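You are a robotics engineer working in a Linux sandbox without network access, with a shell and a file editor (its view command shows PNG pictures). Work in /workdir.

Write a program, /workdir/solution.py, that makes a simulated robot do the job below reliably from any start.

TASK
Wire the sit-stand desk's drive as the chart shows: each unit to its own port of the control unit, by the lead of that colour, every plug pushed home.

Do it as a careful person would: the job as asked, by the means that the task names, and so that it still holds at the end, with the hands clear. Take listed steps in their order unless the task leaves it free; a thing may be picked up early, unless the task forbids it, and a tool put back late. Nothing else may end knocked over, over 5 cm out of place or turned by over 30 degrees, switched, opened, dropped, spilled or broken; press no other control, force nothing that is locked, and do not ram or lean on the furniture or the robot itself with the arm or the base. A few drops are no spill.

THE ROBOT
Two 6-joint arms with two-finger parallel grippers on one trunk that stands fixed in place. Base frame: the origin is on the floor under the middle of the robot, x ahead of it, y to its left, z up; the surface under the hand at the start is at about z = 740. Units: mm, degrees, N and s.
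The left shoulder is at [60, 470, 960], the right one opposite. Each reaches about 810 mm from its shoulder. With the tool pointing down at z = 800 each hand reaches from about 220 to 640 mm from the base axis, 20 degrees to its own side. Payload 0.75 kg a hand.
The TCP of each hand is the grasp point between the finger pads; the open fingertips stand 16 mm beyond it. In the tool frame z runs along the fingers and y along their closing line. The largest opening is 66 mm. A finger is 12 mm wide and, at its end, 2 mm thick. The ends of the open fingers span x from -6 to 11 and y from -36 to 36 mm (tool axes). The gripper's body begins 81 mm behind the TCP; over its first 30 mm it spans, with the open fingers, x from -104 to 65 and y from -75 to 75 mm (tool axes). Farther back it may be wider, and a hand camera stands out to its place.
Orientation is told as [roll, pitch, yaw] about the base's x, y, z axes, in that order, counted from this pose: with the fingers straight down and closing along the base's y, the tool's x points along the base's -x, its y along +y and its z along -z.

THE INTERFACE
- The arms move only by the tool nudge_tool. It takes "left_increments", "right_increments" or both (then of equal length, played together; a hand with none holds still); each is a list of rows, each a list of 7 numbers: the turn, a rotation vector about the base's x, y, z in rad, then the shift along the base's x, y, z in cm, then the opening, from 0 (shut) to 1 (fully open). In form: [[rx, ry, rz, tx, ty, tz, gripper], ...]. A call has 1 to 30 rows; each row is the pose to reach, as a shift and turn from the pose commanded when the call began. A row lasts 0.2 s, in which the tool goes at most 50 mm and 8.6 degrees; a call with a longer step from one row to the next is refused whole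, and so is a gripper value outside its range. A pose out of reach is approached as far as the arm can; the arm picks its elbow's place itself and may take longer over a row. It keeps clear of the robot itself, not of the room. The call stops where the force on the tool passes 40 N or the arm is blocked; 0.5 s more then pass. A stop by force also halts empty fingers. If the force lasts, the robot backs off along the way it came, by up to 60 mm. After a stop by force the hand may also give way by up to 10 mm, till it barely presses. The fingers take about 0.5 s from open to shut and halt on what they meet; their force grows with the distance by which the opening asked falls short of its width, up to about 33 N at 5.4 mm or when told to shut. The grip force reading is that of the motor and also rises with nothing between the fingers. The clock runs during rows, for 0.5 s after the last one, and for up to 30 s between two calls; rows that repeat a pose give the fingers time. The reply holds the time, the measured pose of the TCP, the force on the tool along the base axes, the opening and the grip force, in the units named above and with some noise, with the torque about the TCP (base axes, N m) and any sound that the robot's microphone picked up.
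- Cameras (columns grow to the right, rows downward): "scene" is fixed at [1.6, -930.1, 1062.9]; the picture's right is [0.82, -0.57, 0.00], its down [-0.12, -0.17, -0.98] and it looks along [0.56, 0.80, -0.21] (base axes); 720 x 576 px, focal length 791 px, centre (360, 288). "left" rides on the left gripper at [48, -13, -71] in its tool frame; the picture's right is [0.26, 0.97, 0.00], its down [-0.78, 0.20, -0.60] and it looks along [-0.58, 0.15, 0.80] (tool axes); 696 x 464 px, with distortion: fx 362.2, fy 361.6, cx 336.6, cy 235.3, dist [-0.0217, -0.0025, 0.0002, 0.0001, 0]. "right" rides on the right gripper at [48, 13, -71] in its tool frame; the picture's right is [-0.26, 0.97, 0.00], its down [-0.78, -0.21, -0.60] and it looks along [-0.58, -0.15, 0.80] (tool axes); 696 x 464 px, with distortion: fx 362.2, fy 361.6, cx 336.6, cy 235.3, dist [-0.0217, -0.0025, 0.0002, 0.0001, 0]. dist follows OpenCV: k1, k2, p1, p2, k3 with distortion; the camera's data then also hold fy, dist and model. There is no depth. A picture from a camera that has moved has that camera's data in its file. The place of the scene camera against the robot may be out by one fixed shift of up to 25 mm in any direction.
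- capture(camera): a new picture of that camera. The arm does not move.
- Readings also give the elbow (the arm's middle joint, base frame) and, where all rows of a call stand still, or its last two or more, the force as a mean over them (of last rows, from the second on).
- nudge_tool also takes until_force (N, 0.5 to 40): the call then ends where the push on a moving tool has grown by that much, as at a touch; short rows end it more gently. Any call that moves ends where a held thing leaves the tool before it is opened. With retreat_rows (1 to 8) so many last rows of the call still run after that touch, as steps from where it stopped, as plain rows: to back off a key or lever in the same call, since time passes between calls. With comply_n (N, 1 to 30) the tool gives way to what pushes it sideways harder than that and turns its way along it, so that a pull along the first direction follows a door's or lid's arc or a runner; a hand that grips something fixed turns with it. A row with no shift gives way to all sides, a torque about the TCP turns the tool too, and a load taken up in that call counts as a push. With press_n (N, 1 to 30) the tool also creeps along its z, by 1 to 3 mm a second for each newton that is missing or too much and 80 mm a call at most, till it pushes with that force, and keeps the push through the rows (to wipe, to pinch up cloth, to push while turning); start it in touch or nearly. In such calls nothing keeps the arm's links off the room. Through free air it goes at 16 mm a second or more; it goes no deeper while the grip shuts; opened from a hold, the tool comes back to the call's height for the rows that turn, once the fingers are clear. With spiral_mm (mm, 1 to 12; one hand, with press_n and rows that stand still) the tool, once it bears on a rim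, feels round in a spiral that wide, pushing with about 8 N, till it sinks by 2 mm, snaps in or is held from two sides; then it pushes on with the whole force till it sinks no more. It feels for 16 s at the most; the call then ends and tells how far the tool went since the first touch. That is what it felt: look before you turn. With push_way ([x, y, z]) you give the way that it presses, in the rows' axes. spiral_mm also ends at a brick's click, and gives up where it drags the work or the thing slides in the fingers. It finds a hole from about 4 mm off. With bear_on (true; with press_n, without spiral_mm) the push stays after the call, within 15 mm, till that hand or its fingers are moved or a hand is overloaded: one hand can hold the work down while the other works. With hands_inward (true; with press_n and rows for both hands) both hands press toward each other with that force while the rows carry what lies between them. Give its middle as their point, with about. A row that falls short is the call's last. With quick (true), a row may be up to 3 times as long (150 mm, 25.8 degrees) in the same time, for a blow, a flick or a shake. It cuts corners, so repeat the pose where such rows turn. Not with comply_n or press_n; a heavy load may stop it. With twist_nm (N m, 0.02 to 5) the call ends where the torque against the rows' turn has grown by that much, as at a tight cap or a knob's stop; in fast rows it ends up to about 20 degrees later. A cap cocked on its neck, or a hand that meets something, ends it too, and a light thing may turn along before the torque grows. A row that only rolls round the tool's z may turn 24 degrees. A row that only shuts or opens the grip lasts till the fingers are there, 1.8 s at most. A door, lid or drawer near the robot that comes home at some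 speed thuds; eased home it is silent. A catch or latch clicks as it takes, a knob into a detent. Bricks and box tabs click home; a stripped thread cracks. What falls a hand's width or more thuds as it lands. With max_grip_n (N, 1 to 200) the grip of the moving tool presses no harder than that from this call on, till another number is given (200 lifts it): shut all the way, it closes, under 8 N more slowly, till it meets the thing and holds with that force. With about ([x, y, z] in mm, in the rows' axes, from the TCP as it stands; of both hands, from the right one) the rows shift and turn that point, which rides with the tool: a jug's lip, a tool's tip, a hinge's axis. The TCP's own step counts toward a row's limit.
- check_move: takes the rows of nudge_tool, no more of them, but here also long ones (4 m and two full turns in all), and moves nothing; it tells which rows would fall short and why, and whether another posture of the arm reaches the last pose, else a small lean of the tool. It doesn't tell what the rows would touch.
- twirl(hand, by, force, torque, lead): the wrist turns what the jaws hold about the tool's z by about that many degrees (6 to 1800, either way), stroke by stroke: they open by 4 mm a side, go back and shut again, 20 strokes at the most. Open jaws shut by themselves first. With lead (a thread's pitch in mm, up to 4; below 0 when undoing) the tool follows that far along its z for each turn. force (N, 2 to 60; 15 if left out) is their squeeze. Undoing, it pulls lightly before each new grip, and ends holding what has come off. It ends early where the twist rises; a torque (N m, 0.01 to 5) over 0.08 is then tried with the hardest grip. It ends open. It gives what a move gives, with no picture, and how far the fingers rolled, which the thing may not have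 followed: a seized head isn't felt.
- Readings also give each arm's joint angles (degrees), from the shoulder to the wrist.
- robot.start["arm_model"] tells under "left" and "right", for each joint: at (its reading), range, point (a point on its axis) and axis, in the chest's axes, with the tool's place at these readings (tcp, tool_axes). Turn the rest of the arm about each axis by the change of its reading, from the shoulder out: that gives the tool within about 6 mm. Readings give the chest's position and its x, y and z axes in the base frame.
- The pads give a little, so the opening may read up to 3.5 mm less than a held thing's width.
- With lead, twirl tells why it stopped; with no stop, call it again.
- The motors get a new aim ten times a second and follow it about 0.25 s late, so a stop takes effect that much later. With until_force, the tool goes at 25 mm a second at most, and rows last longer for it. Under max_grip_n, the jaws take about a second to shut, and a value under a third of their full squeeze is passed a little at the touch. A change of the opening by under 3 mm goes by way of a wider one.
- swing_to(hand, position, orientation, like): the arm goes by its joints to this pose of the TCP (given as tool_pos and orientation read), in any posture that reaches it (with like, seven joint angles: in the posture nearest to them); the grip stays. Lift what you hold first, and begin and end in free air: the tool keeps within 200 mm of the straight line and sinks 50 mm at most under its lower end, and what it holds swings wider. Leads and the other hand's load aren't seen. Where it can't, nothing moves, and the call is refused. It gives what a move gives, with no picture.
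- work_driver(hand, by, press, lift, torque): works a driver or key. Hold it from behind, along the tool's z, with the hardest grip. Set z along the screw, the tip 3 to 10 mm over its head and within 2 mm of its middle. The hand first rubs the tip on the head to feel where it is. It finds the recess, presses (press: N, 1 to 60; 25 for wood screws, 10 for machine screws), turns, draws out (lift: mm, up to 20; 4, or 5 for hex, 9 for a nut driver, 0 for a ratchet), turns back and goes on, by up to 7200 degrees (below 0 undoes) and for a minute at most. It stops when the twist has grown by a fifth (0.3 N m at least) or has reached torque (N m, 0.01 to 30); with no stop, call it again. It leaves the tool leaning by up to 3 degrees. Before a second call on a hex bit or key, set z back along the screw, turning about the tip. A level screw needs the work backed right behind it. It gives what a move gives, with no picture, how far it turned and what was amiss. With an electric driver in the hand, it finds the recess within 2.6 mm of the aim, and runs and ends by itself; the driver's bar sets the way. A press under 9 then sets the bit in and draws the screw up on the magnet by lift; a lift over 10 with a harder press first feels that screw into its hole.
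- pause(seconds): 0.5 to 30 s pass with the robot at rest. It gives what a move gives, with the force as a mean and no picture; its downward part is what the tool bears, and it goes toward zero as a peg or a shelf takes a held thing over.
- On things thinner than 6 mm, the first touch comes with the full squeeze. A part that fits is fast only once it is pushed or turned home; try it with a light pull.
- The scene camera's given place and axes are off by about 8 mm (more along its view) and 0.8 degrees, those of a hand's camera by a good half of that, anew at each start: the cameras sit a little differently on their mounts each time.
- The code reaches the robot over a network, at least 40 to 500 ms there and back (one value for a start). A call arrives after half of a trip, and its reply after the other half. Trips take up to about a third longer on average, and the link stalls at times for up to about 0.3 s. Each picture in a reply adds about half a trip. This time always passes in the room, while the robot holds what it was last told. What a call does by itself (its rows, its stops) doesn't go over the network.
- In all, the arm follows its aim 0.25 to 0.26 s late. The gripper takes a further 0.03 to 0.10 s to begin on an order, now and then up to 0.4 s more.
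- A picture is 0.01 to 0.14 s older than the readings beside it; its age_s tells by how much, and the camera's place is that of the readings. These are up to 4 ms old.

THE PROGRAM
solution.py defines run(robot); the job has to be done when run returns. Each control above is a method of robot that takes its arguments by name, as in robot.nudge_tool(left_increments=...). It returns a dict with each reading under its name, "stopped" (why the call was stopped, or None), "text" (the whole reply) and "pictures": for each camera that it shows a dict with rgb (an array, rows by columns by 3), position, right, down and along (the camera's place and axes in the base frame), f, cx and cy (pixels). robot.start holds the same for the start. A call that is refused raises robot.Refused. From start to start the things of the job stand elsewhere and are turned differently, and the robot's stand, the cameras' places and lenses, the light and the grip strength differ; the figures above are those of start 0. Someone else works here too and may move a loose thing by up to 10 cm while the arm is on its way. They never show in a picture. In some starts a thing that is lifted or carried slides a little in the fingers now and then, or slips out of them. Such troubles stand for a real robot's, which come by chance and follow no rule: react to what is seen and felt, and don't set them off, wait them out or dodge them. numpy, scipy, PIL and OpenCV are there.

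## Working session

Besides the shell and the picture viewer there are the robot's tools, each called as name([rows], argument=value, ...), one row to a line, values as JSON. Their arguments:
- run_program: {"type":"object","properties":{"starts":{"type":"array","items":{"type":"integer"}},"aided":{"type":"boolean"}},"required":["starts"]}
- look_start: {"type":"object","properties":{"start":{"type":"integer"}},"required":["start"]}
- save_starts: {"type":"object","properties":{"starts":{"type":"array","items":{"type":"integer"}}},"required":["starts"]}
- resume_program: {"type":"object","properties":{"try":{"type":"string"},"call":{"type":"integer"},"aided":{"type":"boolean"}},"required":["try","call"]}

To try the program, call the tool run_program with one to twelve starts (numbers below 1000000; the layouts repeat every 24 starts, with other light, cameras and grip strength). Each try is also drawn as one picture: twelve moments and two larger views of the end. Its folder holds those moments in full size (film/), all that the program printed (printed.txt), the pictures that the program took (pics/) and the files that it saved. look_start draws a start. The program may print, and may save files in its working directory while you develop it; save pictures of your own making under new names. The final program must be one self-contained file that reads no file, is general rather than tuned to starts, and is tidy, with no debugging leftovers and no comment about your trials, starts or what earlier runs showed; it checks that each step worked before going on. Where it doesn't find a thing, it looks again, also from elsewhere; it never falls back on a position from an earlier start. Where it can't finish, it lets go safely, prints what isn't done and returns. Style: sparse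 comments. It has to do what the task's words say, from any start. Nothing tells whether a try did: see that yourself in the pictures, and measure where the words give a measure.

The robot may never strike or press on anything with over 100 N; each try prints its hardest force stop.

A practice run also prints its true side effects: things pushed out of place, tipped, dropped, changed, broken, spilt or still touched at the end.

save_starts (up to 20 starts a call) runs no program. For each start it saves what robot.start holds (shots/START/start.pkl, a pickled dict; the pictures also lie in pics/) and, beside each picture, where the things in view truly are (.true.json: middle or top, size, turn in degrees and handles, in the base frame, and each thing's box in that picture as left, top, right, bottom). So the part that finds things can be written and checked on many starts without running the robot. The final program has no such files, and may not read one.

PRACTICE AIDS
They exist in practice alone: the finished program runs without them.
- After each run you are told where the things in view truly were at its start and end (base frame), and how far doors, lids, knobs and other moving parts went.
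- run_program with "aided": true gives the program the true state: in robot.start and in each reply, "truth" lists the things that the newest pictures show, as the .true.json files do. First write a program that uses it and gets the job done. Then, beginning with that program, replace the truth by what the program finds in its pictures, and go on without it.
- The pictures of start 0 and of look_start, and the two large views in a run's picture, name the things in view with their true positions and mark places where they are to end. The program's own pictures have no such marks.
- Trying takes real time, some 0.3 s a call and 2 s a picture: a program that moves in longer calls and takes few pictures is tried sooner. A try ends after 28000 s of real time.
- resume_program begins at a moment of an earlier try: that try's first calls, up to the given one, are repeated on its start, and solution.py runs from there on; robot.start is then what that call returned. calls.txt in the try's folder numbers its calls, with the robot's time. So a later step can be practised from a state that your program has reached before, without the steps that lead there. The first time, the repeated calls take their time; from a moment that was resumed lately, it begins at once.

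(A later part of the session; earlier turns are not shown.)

View /tmp/m0.png

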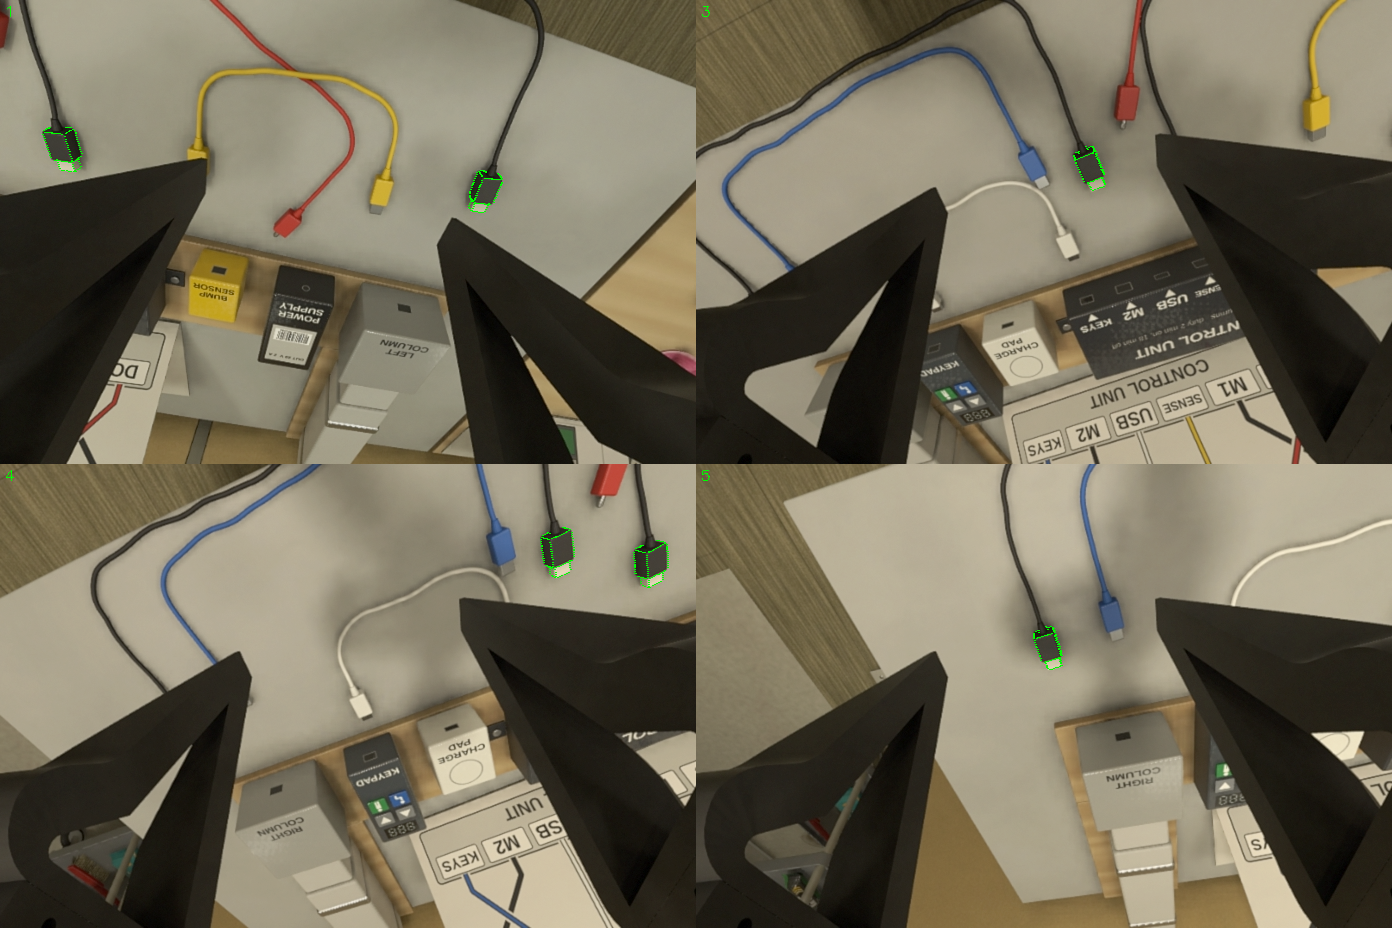

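```bash
cd /workdir && wc -l src/*.py && cat src/p5_job.py
```

```text
  281 src/p1_geometry.py
  372 src/p2_vision.py
  160 src/p3_model.py
  156 src/p4_arm.py
  507 src/p5_job.py
 1476 total


LEANS = (9, 12, 15, 20, 25, 30, 35, 40, 45)
BODY_X, BOOT_X = -16, -35
MOST_FAILURES, MOST_STEPS = 9, 120
# Sockets by their distance from the middle, in the usual order. The short leads hang in the air
# once they are plugged in, so they come last; till then their plugs may wait at the places given.
ORDER = (100, 60, 20, 280, 390, 190)
SHORT = {20: 150, 190: 215}


def grip_on(colour, lean, x=BODY_X, height=1.8):
    """The tool in the frame of a plug that it holds: fingers leaning forward, their ends that high."""
    axes = euler(pitch=-lean) @ DOWN
    lowest = min((axes @ (point - FINGERTIP))[2] for point in FINGER[1:4])
    return pose(np.array([x, 0, height - PLUGS[colour][0][2] / 2 - lowest]) - axes @ FINGERTIP, axes)


def behind(lean):
    """The tool in the frame of a plug that it pushes from behind, the fingers astride the lead."""
    axes = euler(pitch=-lean) @ DOWN
    return pose(np.array([-30, 0, -1]) - axes @ FINGER[3], axes)


def drawn_back(tool, distance):
    return tool @ pose((0, 0, -distance))


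class End:
    """One end of a lead: where it is to go and where it was last seen."""

    def __init__(self, name, y, colour, owner):
        self.name, self.colour, self.inner, self.y = name, colour, name != owner, y
        self.socket, self.width, self.tip = pose((0, y, SOCKET_Z)), PLUGS[colour][0][1], PLUGS[colour][1][0]
        self.at, self.known, self.seated, self.snapped, self.home = None, False, False, False, False
        self.failures = self.misses = self.shifts = self.presses = self.unseen = 0

    def covers(self, plug):
        """How much this end, once it is home, is in the way of gripping that plug, from 0 to 1."""
        x, y = middle(plug)[:2]
        width = np.interp(x, (-75, -50), (22, 35))
        return ramp(x, -200, -160) * (1 - ramp(abs(y - self.y), width, width + 12))

    @property
    def hanging(self):
        return self.seated and (angles(self.at)[1] < -9 or self.at[0, 3] < -7)

    @property
    def level(self):
        """Its pose without the roll, which the fingers take out, and flat on the table unless it plainly isn't."""
        _, pitch, yaw = angles(self.at)
        x, y, z = middle(self.at)
        rest = TABLE_Z + PLUGS[self.colour][0][2] / 2
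        axes = euler(0, pitch * ramp(abs(pitch), 3, 7), yaw)
        return pose((x, y, rest + (z - rest) * ramp(z - rest, 1.2, 3.5)), axes) @ pose(-MIDDLE)


def pair_up(ends, found, afresh=False):
    """Tells which plug is which end: by where each was last seen, or else by their order along the table."""
    def cost(end, at):
        if afresh or end.at is None:
            return ((at[1, 3] - end.y) / 30) ** 2
        return min(between(at, end.at), 25) + 0.1 * between(at, end.at)

    costs = np.array([[cost(end, at) for at in found] for end in ends]).reshape(len(ends), len(found))
    return [(ends[i], found[j]) for i, j in zip(*linear_sum_assignment(costs))]


class Job:
    def __init__(self, robot):
        self.robot, self.belief = robot, Belief(robot.start)
        self.arms = {side: Arm(robot, self.belief, side) for side in SIDES}
        self.ends = [End(*socket) for socket in sockets()]
        self.parked, self.sightings, self.stirred = set(), [], False
        self.surveys = self.inspections = 0
        for side, arm in self.arms.items():
            arm.study(Picture(robot.start["pictures"][side]))

    def loose(self, colour=None):
        return [end for end in self.ends if not end.seated and colour in (None, end.colour)]

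    def look(self, arm, held=None):
        return arm.look([(end.colour, end.at) for end in self.ends if end.seated], held)

    def travel(self, arm, *goals):
        """Moves the empty hand, above the leads."""
        rise = [shifted(arm.tool, z=95 - arm.tool[2, 3])] if arm.tool[2, 3] < 80 else []
        arm.move(*rise, *goals, opening=66, pace=45)

    def park(self, arm):
        if arm.side not in self.parked:
            self.travel(arm, shifted(arm.tool, -20, z=max(5, 140 - arm.tool[2, 3])),
                        inv(self.belief.base()) @ pose((340, 400 * arm.sign, 1000), DOWN))
            self.parked.add(arm.side)

    def use(self, arm):
        for other in self.arms.values():
            if other is not arm:
                self.park(other)
        self.parked.discard(arm.side)

    def ease(self, arm, goal):
        """How comfortably the arm takes that pose; below 0 it can't."""
        wrist = apply(self.belief.base() @ goal, (0, 0, -200)) - arm.chain.points[1]
        if np.linalg.norm(wrist) > 620:
            return -1
        bearing = -np.degrees(np.arctan2(wrist[1], wrist[0]))
        q = self.belief.joints(arm.side, goal, np.array([bearing, 30, 90, 0, 55, bearing]))
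        if q is None or abs(q[3]) > 100:
            return -1
        return min((598 - arm.chain.stretch(q)) / 35, (q[4] - 4) / 16, (165 - abs(q[5])) / 20, 1)

    def overview(self, y, ahead=0):
        x = max(-215, 270 - self.belief.base()[0, 3]) + ahead
        return pose((x, y, 235), euler(pitch=np.degrees((x + 215) / 300)) @ DOWN)

    def survey(self):
        """Looks along the whole table, from other places each time, and notes where the plugs lie."""
        places = ((85, 255, 425), (25, 190, 355, 510), (135, 300, 465))[self.surveys % 3]
        ahead = 25 * (self.surveys % 2)
        self.surveys, self.stirred = self.surveys + 1, False
        for arm in sorted(self.arms.values(), key=lambda arm: arm.side in self.parked):
            self.use(arm)
            for y in places:
                try:
                    self.travel(arm, self.overview(y * arm.sign, ahead))
                except Setback:
                    continue
                plan = Plan(self.look(arm))
                for colour in PLUGS:
                    if self.belief.placed and self.loose(colour):
                        self.sightings += [(colour, found) for found in plan.plugs(colour)]
        for colour in PLUGS:
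            ends, found = self.loose(colour), distinct(found for shade, found in self.sightings if shade == colour)
            for end in ends:
                end.known, end.unseen = False, end.unseen + 1
            if colour == "black" and len(found) < len(ends) and ends[0].at is None and self.surveys < 3:
                continue
            for end, at in pair_up(ends, [at for _, at in found[:len(ends)]], afresh=colour != "black"):
                end.at, end.known, end.unseen = at, True, 0
                print("  ", end.name, end.colour, at[:3, 3], angles(at))  #D
        for end in self.loose():
            end.failures += 2 * (end.unseen > 2)

    def next_end(self):
        """The end to do now, so that plugs that are home cover the loose ones least."""
        todo = [end for end in self.ends if end.known and not end.home and end.failures < MOST_FAILURES]

        def harm(first, later):
            early = ORDER.index(abs(first.y)) > ORDER.index(abs(later.y))
            weighty = first.y * later.y > 0 and (abs(first.y) in SHORT or first.inner != later.inner)
            cover = 0 if later.seated else first.covers(later.at)
            return 0.3 * cover + early * (0.4 if weighty else 0.02) + 0.5 * (first.failures > later.failures + 1)

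        harms = {(a, b): harm(a, b) for a in todo for b in todo if a is not b}

        @functools.cache
        def best(rest):
            options = [(sum(harms[a, b] for b in rest if b is not a) + best(tuple(b for b in rest if b is not a))[0], a)
                       for a in rest]
            return min(options, key=lambda option: option[0], default=(0, None))

        return best(tuple(todo))[1]

    def clash(self, end, tool, gap):
        """How deep the hand would reach into the table, the board, the units or the plugs in them, mm."""
        boxes = [*BOARD.solids, ((-280, -700, -99), (0, 700, -4))]
        boxes += [((-65, other.y - 9, 30), (0, other.y + 9, 50))
                  for other in self.ends if other.seated and other is not end]
        points, boxes = apply(tool, hand_points(gap))[:, None], np.array(boxes)
        return max(0, np.minimum(points - boxes[:, 0], boxes[:, 1] - points).min(2).max() + 2)

    def choose(self, end):
        """The arm and the grip, and whether these bring the plug home or only to a better place."""
        options, height = [], (1.8, 5.0)[end.misses % 2]
        for x, gap in ((BODY_X, end.width + 12), (BOOT_X, 20)):
            for lean in LEANS:
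                grip = grip_on(end.colour, lean, x, height if x == BODY_X else 1.8)
                cost = abs(lean - 15) / 30 + 0.6 * self.clash(end, end.level @ grip, gap) + 0.5 * (x == BOOT_X)
                for arm in self.arms.values():
                    ease = self.ease(arm, end.level @ grip)
                    seat = self.ease(arm, shifted(end.socket, 5) @ grip) if ease > 0 and x == BODY_X else -1
                    if seat > 0:
                        stubborn = end.misses % 4 == 2 and not end.seated
                        options.append((min(ease, seat) - cost + (-3 if stubborn else 3), arm, grip, True))
                    elif ease > 0 and not end.seated:
                        options.append((ease - cost, arm, grip, False))
            if any(worth > 1 for worth, *_ in options):
                break
        if not options:
            raise Setback("it is out of reach")
        return max(options, key=lambda option: option[0])[1:]

    def locate(self, arm, end, grip):
        """Finds the plug afresh, from farther off if need be, and tells how far it was from where it was last seen."""
        near = shifted(drawn_back(end.level @ grip, 105), -15, z=15)
        far = self.overview(0.5 * (end.y + near[1, 3]))
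        kin = [end] + [other for other in self.loose(end.colour) if other is not end and other.at is not None]
        end.known = False
        for views, limit in (((shifted(near, z=25), near), 25 if end.colour == "black" else 200), ((far,), 200)):
            self.travel(arm, *views)
            found = [at for _, at in Plan(self.look(arm)).plugs(end.colour)]
            for other, at in pair_up(kin, found):
                if other is end and between(at, end.at) < limit:
                    moved, end.at, end.known = between(at, end.at), at, True
                    print("found", round(moved, 1), at[:3, 3], angles(at))  #D
                    return moved
        raise Setback("it isn't where it was")

    def follow(self, arm, end):
        picture = self.look(arm)
        fit = fit_plug(picture, end.colour, inv(picture.camera) @ end.at, spread(2, 2, 0.8, 3, 1.5, 3),
                       (9, 6, 4, 3, 2), picture.fingers)
        print("follow", round(fit.share, 2), log(inv(end.at) @ picture.camera @ fit.at))  #D
        if fit.share > 0.4:
            end.at = picture.camera @ fit.at

    def grasp(self, arm, end, grip, by_boot):
        """Takes hold of the plug and gives its pose in the tool's frame."""
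        def over(distance):
            return drawn_back(end.level @ grip, distance)

        arm.move(over(70), over(48), opening=20 if by_boot else end.width + 12)
        arm.move(over(34))
        arm.move(over(24))
        if end.seated:
            self.look(arm)
        else:
            self.follow(arm, end)
        end.misses += 1
        for distance in (15, 9, 4, 0):
            arm.move(over(distance), pace=7)
        offset = log(inv(end.level) @ arm.tool @ inv(grip))
        arm.grip(0)
        print("gap", arm.gap, "offset", offset)  #D
        if not (2 if by_boot else end.width - 3) < arm.gap < end.width + 0.7:
            if end.seated and arm.gap < 8 and end.misses > 1:
                end.seated, end.snapped, end.known, end.misses = False, False, False, 0
            raise Setback("the fingers missed it")
        end.misses = 0
        return inv(exp(offset * (1, 0, 1, 0, 1, 0)) @ grip)

    def lay(self, arm, end, grip):
        """Puts the held plug down in the open, near its socket."""
        others = [other for other in self.ends if other is not end]
        best_y = np.sign(end.y) * SHORT.get(abs(end.y), abs(end.y))

        def cost(spot):
            x, y = spot[:2, 3]
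            crowd = sum(1 - ramp(np.hypot(0.4 * (x + 20 - other.at[0, 3]), y - other.at[1, 3]), 25, 55)
                        for other in others if other.known and not other.seated)
            cover = sum(other.covers(spot) for other in others if other.seated or other.colour != end.colour)
            way = (abs(y - best_y) + abs(x + 110)) / 150 + between(spot, end.at) / 400
            return crowd + cover + way + 9 * (abs(y) > 530 or self.ease(arm, spot @ grip) < 0.2)

        spots = [lying(end.colour, x, best_y + y, 0) for x in (-70, -100, -135, -170) for y in range(-150, 151, 15)]
        spot = min(spots, key=cost)
        print("lay", spot[:3, 3])  #D
        arm.move(self.lifted(arm), shifted(spot @ grip, z=50), shifted(spot @ grip, z=12), pace=20, free=False)
        arm.move(shifted(spot @ grip, z=3), pace=5, free=False)
        end.at = spot

    def lifted(self, arm):
        x, _, z = arm.tool[:3, 3]
        return shifted(arm.tool, min(0, -90 - x), z=max(0, 65 - z))

    def check(self, arm, end, held, doubt):
        """Where the plug sits in the fingers now: as it was gripped, unless it has plainly slid."""
        if arm.gap < end.width - 5:
            end.known = False
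            raise Setback("it slipped out")
        picture = self.look(arm, (end.colour, held))
        mount = self.belief.mount(arm.side)
        tool = inv(mount)
        near = picture.silhouette(tool, finger_hulls(arm.gap)[2 * (arm.sign < 0):][:2], 1)

        def fitted(cov, thorough=True):
            return fit_plug(picture, end.colour, tool @ held, cov, covered=near, thorough=thorough)

        def nearer(fit):
            """The plug lies midway between the fingers, so its place across them tells how near the camera it is."""
            place = middle(mount @ fit.at)
            sight = unit(mount[:3, 3] - place)
            return sight * np.clip(0.7 * (0.35 * arm.sign - place[1]) / sight[1], -4.5, 4.5)

        firm = max((fitted(spread(0.7, 0.4, 0.7, 0.5, 1, 0.6), thorough) for thorough in (False, True)),
                   key=lambda fit: fit.share - 0.03 * np.linalg.norm(nearer(fit)))
        loose = [fitted(spread(2.5 * k, 0.4, 1.7 * k, 0.5, 4 * k, 0.7)) for k in (1, 2, 3)]
        slid = max(loose, key=lambda fit: fit.share - 0.03 * loose.index(fit))
        print("check", *[x for fit in (firm, slid) for x in (round(fit.share, 2), log(inv(tool @ held) @ fit.at))])  #D
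        if slid.share > max(firm.share + (0.03 if doubt or apart(firm.at, slid.at)[1] > 7 else 0.13), 0.45):
            print("SLID")  #D
            firm, held = slid, mount @ slid.at
        if firm.share < 0.4:
            return held, held
        print("nearer", round(-np.sign(nearer(firm)[2]) * np.linalg.norm(nearer(firm)), 1))  #D
        return held, shifted(mount @ firm.at, *nearer(firm))

    def press(self, arm, end, held, most):
        """Pushes along the socket, harder where it sticks, till the plug snaps. Tells whether it pushed its hardest."""
        force, arm.snapped = 0.0, False
        off = log(inv(end.socket) @ arm.tool @ held)
        for _ in range(20):
            before = off[0]
            going = arm.push(held, force, shifted(end.socket, min(before + (1.5 if force else 2.2), 3)) @ inv(held))
            off = log(inv(end.socket) @ arm.tool @ held)
            print("push", force, off, arm.force)  #D
            force += 3.5 * (off[0] - before < 0.9)
            if arm.snapped or not going or force > (most if off[0] > 3 - end.tip else 8):
                break
            if off[0] > 4 or np.abs(off[1:3]).max() > 4.5:
                break
        if arm.snapped and going:
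            arm.push(held, np.clip(force, 7, 14), shifted(end.socket, off[0] + 1) @ inv(held))
            print("push on", log(inv(end.socket) @ arm.tool @ held), arm.force)  #D
        arm.push(held, 0)
        end.snapped |= arm.snapped
        return off[0], force > (most if going else 12)

    def insert(self, arm, end, gripped):
        """Brings the held plug's tip well into its socket."""
        held = gripped

        def at(x):
            return shifted(end.socket, x - end.tip) @ inv(held)

        arm.move(self.lifted(arm), shifted(at(-60), z=20), shifted(at(-50), z=5), at(-42), pace=20)
        for attempt, aside in enumerate((0, 0, 1.3 * (-1) ** end.failures)):
            for steps in ((-36, -30), (-25, -20, -16, -12)):
                for x in steps:
                    arm.move(at(x), pace=7)
                gripped, held = self.check(arm, end, gripped, doubt=attempt == 1)
            held = held @ pose((0, 0, -aside))
            for x in (-8, -5, -2):
                arm.move(at(x), pace=7)
                print(x, log(inv(end.socket) @ arm.tool @ held), arm.force)  #D
            depth, _ = self.press(arm, end, held, 11)
            if arm.snapped or depth > -0.7 - (end.tip + attempt) / 2:
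                end.at, end.seated = shifted(end.socket, 0 if arm.snapped else -4.5), True
                return
            print("NOT IN")  #D
            for force in (3, 8):
                arm.push(held, -force, shifted(end.socket, (arm.tool @ held)[0, 3] - 3) @ inv(held))
            arm.move(shifted(arm.tool, -15), at(-44), pace=5, free=False)
        raise Setback("it won't go in")

    def shove(self, arm, end):
        """Pushes a plug that stands in its socket home from behind, where it can't slide in the fingers."""
        lean = max(LEANS, key=lambda lean: self.ease(arm, end.socket @ behind(lean)) - abs(lean - 24) / 25)

        def at(x):
            return shifted(end.socket, end.at[0, 3] + x, z=max(-3, middle(end.at)[2] - SOCKET_Z)) @ behind(lean)

        arm.grip(end.width + 10)
        for _ in range(3):
            arm.move(at(-8), at(-14), opening=end.width + 10, pace=7, free=False)
            arm.move(at(-18), pace=7)
            arm.move(at(-13), pace=7)
            end.snapped |= arm.snapped
            self.verify(self.look(arm), end)
            if end.misses or end.hanging:
                raise Setback("it isn't properly in the socket")
            if end.home and end.snapped:
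                return
            for x in (-8, -4):
                arm.move(at(x), pace=7)
            arm.grip(9.5)
            arm.move(at(-2), pace=7, free=False)
            print("behind", log(inv(end.socket) @ arm.tool @ inv(behind(lean))), arm.force, arm.gap)  #D
            depth, hardest = self.press(arm, end, inv(behind(lean)), 15 if end.snapped or arm.snapped else 25)
            end.snapped |= hardest and depth > 0
            if arm.snapped or hardest:
                return
            print("NO SNAP")  #D

    def release(self, arm, end):
        arm.grip(min(end.width, arm.gap + 6) + 10)
        arm.move(shifted(drawn_back(arm.tool, 20), z=10), pace=10, free=False)
        arm.move(shifted(drawn_back(arm.tool, 20), z=12), opening=66)

    def look_down(self, y, arms):
        """A picture from above the sockets about that y."""
        views = [(self.ease(arm, view) - abs(lean - 12) / 30, arm, view) for arm in arms for lean in LEANS
                 for view in [pose((-10 - 1.4 * lean, y, 112), euler(pitch=-lean) @ DOWN)]]
        _, arm, view = max(views, key=lambda option: option[0])
        self.use(arm)
        self.travel(arm, view)
        return self.look(arm)

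    def verify(self, picture, end):
        """Judges from a picture, and by the snap, how the plug stands in its socket."""
        fits = [fit_seated(picture, end.colour, end.socket, *how) for how in ((0,), (2,), (4.5,), (6, 15))]
        trust = 0.02 * max(end.failures - 1, 0) + (0.035 if end.snapped else -0.05)
        ratings = np.array([fit.score + 0.3 * fit.share for fit in fits]) + (trust, 0, 0, -0.06)
        best = fits[np.argmax(ratings)]
        print("seat", end.name, end.snapped, ratings, round(best.share, 2), best.count, log(inv(end.socket) @ picture.camera @ best.at))  #D
        if best.share > 0.45 and best.count > 40:
            end.home = best is fits[0] and seat_gap(picture, end.colour, end.socket) < 0.75 + 0.4 * end.presses
            if best is fits[0] and not end.home:  #D
                print("SHORT", end.name, round(seat_gap(picture, end.colour, end.socket), 2))  #D
            end.at = end.socket if end.home else picture.camera @ best.at
        elif best.count > 40 and ratings.max() < 0.6:
            end.home, end.misses = False, 1
        else:
            end.home = end.snapped and (end.failures > 1 or best.count <= 40)

    def approach(self, end):
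        """Brings the best arm above the plug."""
        arm, moved = None, np.inf
        for _ in range(5):
            chosen, grip, whole = self.choose(end)
            if chosen is arm and moved < 12:
                print("====", end.name, end.colour, arm.side, round(-angles(grip[:3, :3] @ DOWN)[1]), whole, end.seated, grip[:3, 3])  #D
                return arm, grip, whole
            arm = chosen
            self.use(arm)
            if end.seated:
                self.travel(arm, drawn_back(end.level @ grip, 90))
            moved = 0 if end.seated else self.locate(arm, end, grip)
        raise Setback("it doesn't lie still")

    def carry(self, arm, end, grip, held, whole):
        try:
            arm.move(shifted(arm.tool, 0.3 * min(0, -70 - end.at[0, 3]), z=10), pace=6)
            if whole:
                self.insert(arm, end, held)
        finally:
            lost = arm.gap < 1.5 or "left the tool" in str(arm.reply["stopped"])
            if lost and not end.seated:
                end.known = False
            elif not end.seated:
                self.lay(arm, end, grip)

    def handle(self, end, aside=False):
        """Takes a plug home, or only aside."""
        arm, grip, whole = self.approach(end)
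        try:
            held = self.grasp(arm, end, grip, apply(grip, FINGERTIP)[0] < -28)
            if end.hanging:
                arm.move(shifted(arm.tool, -6), shifted(arm.tool, -20), pace=4, free=False)
                end.seated = end.snapped = False
            if end.seated:
                arm.move(shifted(end.socket, end.at[0, 3]) @ inv(held), pace=3, free=False)
                self.press(arm, end, held, 15)
                end.presses += 1
            else:
                self.stirred |= end.inner
                self.carry(arm, end, grip, held, whole and not aside)
            if end.seated and not arm.snapped:
                self.shove(arm, end)
        finally:
            self.release(arm, end)
        if end.seated:
            self.verify(self.look_down(end.y, [arm]), end)

    def connect(self, end):
        self.sightings = []
        for other in self.loose():
            if other is not end and other.known and other.shifts < 2 and not end.seated and end.covers(other.at) > 0.5:
                other.shifts += 1
                print("ASIDE", other.name)  #D
                self.handle(other, aside=True)
                return
        end.failures += 1
        self.handle(end)
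        end.failures -= end.home

    def inspect(self):
        """A last look at every plug that is thought to be home."""
        self.inspections += 1
        home = [end for end in self.ends if end.home]
        for y in (390, 235, 60, -60, -235, -390):
            near = [end for end in home if abs(end.y - y) < 50]
            picture = near and self.look_down(y, self.arms.values())
            for end in near:
                self.verify(picture, end)
        return all(end.home for end in home)

    def work(self):
        for _ in range(MOST_STEPS):
            end = self.next_end()
            wanted = [end for end in self.ends if not end.home and end.failures < MOST_FAILURES]
            ready = end and all(other.known or other.unseen > 2 for other in wanted) and (end.inner or not self.stirred)
            try:
                if ready:
                    self.connect(end)
                elif wanted:
                    self.survey()
                elif self.inspections > 2 or self.inspect():
                    return
            except Setback as trouble:
                print(f"{end.name if ready else 'Looking round'}: {trouble}")


def run(robot):
    job = Job(robot)
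    try:
        job.work()
    except robot.Refused as trouble:
        print(f"Had to stop: {trouble}")
    for arm in sorted(job.arms.values(), key=lambda arm: arm.tool[2, 3]):
        try:
            job.park(arm)
        except (Setback, robot.Refused):
            arm.grip(66)
    left = [end.name for end in job.ends if not end.home]
    print(f"Not plugged in: {', '.join(left)}." if left else "All twelve plugs are home.")
```

```bash
cd /workdir && cat src/p3_model.py
```

```text
JOINTS = [0, 1, 3, 4, 5, 6]
SIDES = ("left", "right")


def read_tool(reply, side):
    return pose(reply[side + "_tool_pos"], euler(*reply[side + "_orientation"]) @ DOWN)


class Chain:
    """An arm's kinematics as its readings tell them."""

    def __init__(self, model, chest):
        self.rest, self.limits = np.array(model["at"])[JOINTS], np.array(model["range"])[JOINTS]
        self.points, self.axes = np.array(model["point"])[JOINTS] + chest, unit(np.array(model["axis"])[JOINTS])
        axes = Rotation.from_matrix(np.transpose(model["tool_axes"])).as_matrix()
        self.tool = pose(np.add(model["tcp"], chest), axes)

    def links(self, q):
        turns = Rotation.from_rotvec(self.axes * np.radians(q - self.rest)[:, None]).as_matrix()
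        axes, points, turned, moved = np.zeros((6, 3)), np.zeros((6, 3)), np.eye(3), np.zeros(3)
        for k, turn in enumerate(turns):
            axes[k], points[k] = turned @ self.axes[k], turned @ self.points[k] + moved
            turned = turned @ turn
            moved = points[k] - turned @ self.points[k]
        return pose(moved, turned) @ self.tool, points, axes

    def forward(self, q):
        return self.links(q)[0]

    def slope(self, q):
        """The tool's twist, in its own axes, for a degree of each joint."""
        at, points, axes = self.links(q)
        return np.hstack([np.radians(np.cross(axes, at[:3, 3] - points)) @ at[:3, :3], axes @ at[:3, :3]]).T

    def load(self, q):
        """Rough torque of gravity on each joint, N m."""
        at, points, axes = self.links(q)
        masses = np.array([(points[1] + points[2]) / 2, (points[2] + points[4]) / 2, apply(at, (10, 0, -120))])
        lever = np.array([(masses[k:] - point).sum(0) for point, k in zip(points, (0, 0, 1, 2, 2, 2))])
        return (np.cross(lever, (0, 0, -0.0085)) * axes).sum(1)

    def solve(self, goal, q, forward=None):
        """Joint angles near q for a tool pose, or None."""
        for _ in range(30):
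            miss = log(inv((forward or self.forward)(q)) @ goal)
            if np.abs(miss).max() < 0.005:
                return q
            slope = self.slope(q)
            step = np.linalg.solve(slope.T @ slope + 1e-4 * np.eye(6), slope.T @ miss)
            q = q + step * min(1, 20 / np.abs(step).max())
        return None

    def sharpen(self, at, q):
        """Joint readings are coarse; the tool's pose tells them more finely."""
        weight, fine = np.diag([44, 44, 44, 200, 200, 200]), q
        for _ in range(3):
            slope = self.slope(fine)
            pull = slope.T @ weight @ log(inv(self.forward(fine)) @ at) + 10 * (q - fine)
            fine = fine + np.linalg.solve(slope.T @ weight @ slope + 10 * np.eye(6), pull)
        return fine

    def stretch(self, q):
        points = self.links(q)[1]
        return np.linalg.norm(points[4] - points[1])


class Belief:
    """Kalman filter for the board's place and for how the arms and cameras differ from their readings.

    For each arm it holds joint offsets, joint flex under gravity, a passing error of the joints
    and the camera's mounting error.
    """

    OFFSET, FLEX, PLAY, MOUNT = (np.arange(6) + 6 * k for k in range(4))
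    PLAY_SIGMA = np.array([0.08, 0.08, 0.08, 0.2, 0.2, 0.2])

    def __init__(self, start):
        self.chains = {s: Chain(start["arm_model"][s], np.array(start["chest position"])) for s in SIDES}
        self.given = {s: inv(read_tool(start, s)) @ Picture(start["pictures"][s]).read for s in SIDES}
        self.board, self.placed = pose((500, 0, 740)), False
        self.first, self.last = dict(left=6, right=30), {}
        arm = [1.5, 1.5, 2, 3.5, 3.5, 3.5] + [0.3, 0.3, 0.4, 1, 1, 1] + list(self.PLAY_SIGMA) + [3, 3, 4, 1, 1, 1]
        self.x, self.cov = np.zeros(54), spread(50, 130, 3, 0.2, 0.2, 4, *arm, *arm)

    def base(self, x=None):
        return self.board @ exp((self.x if x is None else x)[:6])

    def tool(self, side, q, x=None):
        """Where the tool truly is, on the board."""
        chain, own = self.chains[side], (self.x if x is None else x)[self.first[side]:]
        true = q + own[self.OFFSET] + own[self.FLEX] * chain.load(q) + own[self.PLAY]
        return inv(self.base(x)) @ chain.forward(true)

    def mount(self, side, x=None):
        return self.given[side] @ exp((self.x if x is None else x)[self.first[side] + self.MOUNT])

    def camera(self, side, q, x=None):
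        return self.tool(side, q, x) @ self.mount(side, x)

    def joints(self, side, goal, near):
        return self.chains[side].solve(goal, near, lambda q: self.tool(side, q))

    def travel(self, side, q):
        keep = np.exp(-np.abs(q - self.last.get(side, q)).sum() / 25 - 0.02)
        play, self.last[side] = self.first[side] + self.PLAY, q
        self.x[play] *= keep
        self.cov[play] *= keep
        self.cov[:, play] *= keep
        self.cov[play, play] += (1 - keep ** 2) * self.PLAY_SIGMA ** 2

    def linear(self, view, x):
        at = view(x)
        return at, log(inv(at) @ np.array([view(x + 0.01 * e) for e in np.eye(len(x))])).T / 0.01

    def expect(self, view):
        at, slope = self.linear(view, self.x)
        return at, slope @ self.cov @ slope.T

    def absorb(self, view, fit, floor=np.zeros((6, 6))):
        x = self.x
        for _ in range(3):
            at, slope = self.linear(view, x)
            away = log(inv(fit.at) @ at) + slope @ (self.x - x)
            gain = self.cov @ slope.T @ np.linalg.inv(np.eye(6) + fit.info @ (slope @ self.cov @ slope.T + floor))
            x, before = self.x + gain @ (fit.pull - fit.info @ away), x
            if np.abs(x - before).max() < 0.5:
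                break
        cov = self.cov - gain @ fit.info @ slope @ self.cov
        self.x, self.cov = x, (cov + cov.T) / 2

    def see_fingers(self, side, picture, gap):
        def view(x):
            return inv(self.mount(side, x))

        at, cov = self.expect(view)
        floor = spread(0.3, 0.3, 0.3, 0.3, 0.3, 0.3)
        fit = Fit(picture, finger_shape(gap), at, cov + floor, "black")
        fit.search_outline((12, 8, 6, 4, 3, 2), cap=0.15).refine((4, 3, 2, 2))
        if fit.share > 0.84:
            self.absorb(view, fit, floor)
        return fit.share > 0.84

    def see_board(self, side, q, picture):
        def view(x):
            return inv(self.camera(side, q, x))

        self.travel(side, q)
        at, cov = self.expect(view)
        about = adjoint(inv(at) @ inv(self.mount(side)))
        fit = fit_board(picture, at, 2 * cov + about @ spread(0.5, 0.5, 0.5, 0.2, 0.2, 0.2) @ about.T, not self.placed)
        good = fit.share > 0.75 and fit.count > 250 if not self.placed else fit.share > 0.55 and fit.count > 15
        if good and not self.placed:
            found = picture.read @ fit.at
            self.board, self.placed = pose((*found[:2, 3], 741)), True
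        if good:
            self.absorb(view, fit)
        picture.camera = self.camera(side, q)
        return fit if good else None
```

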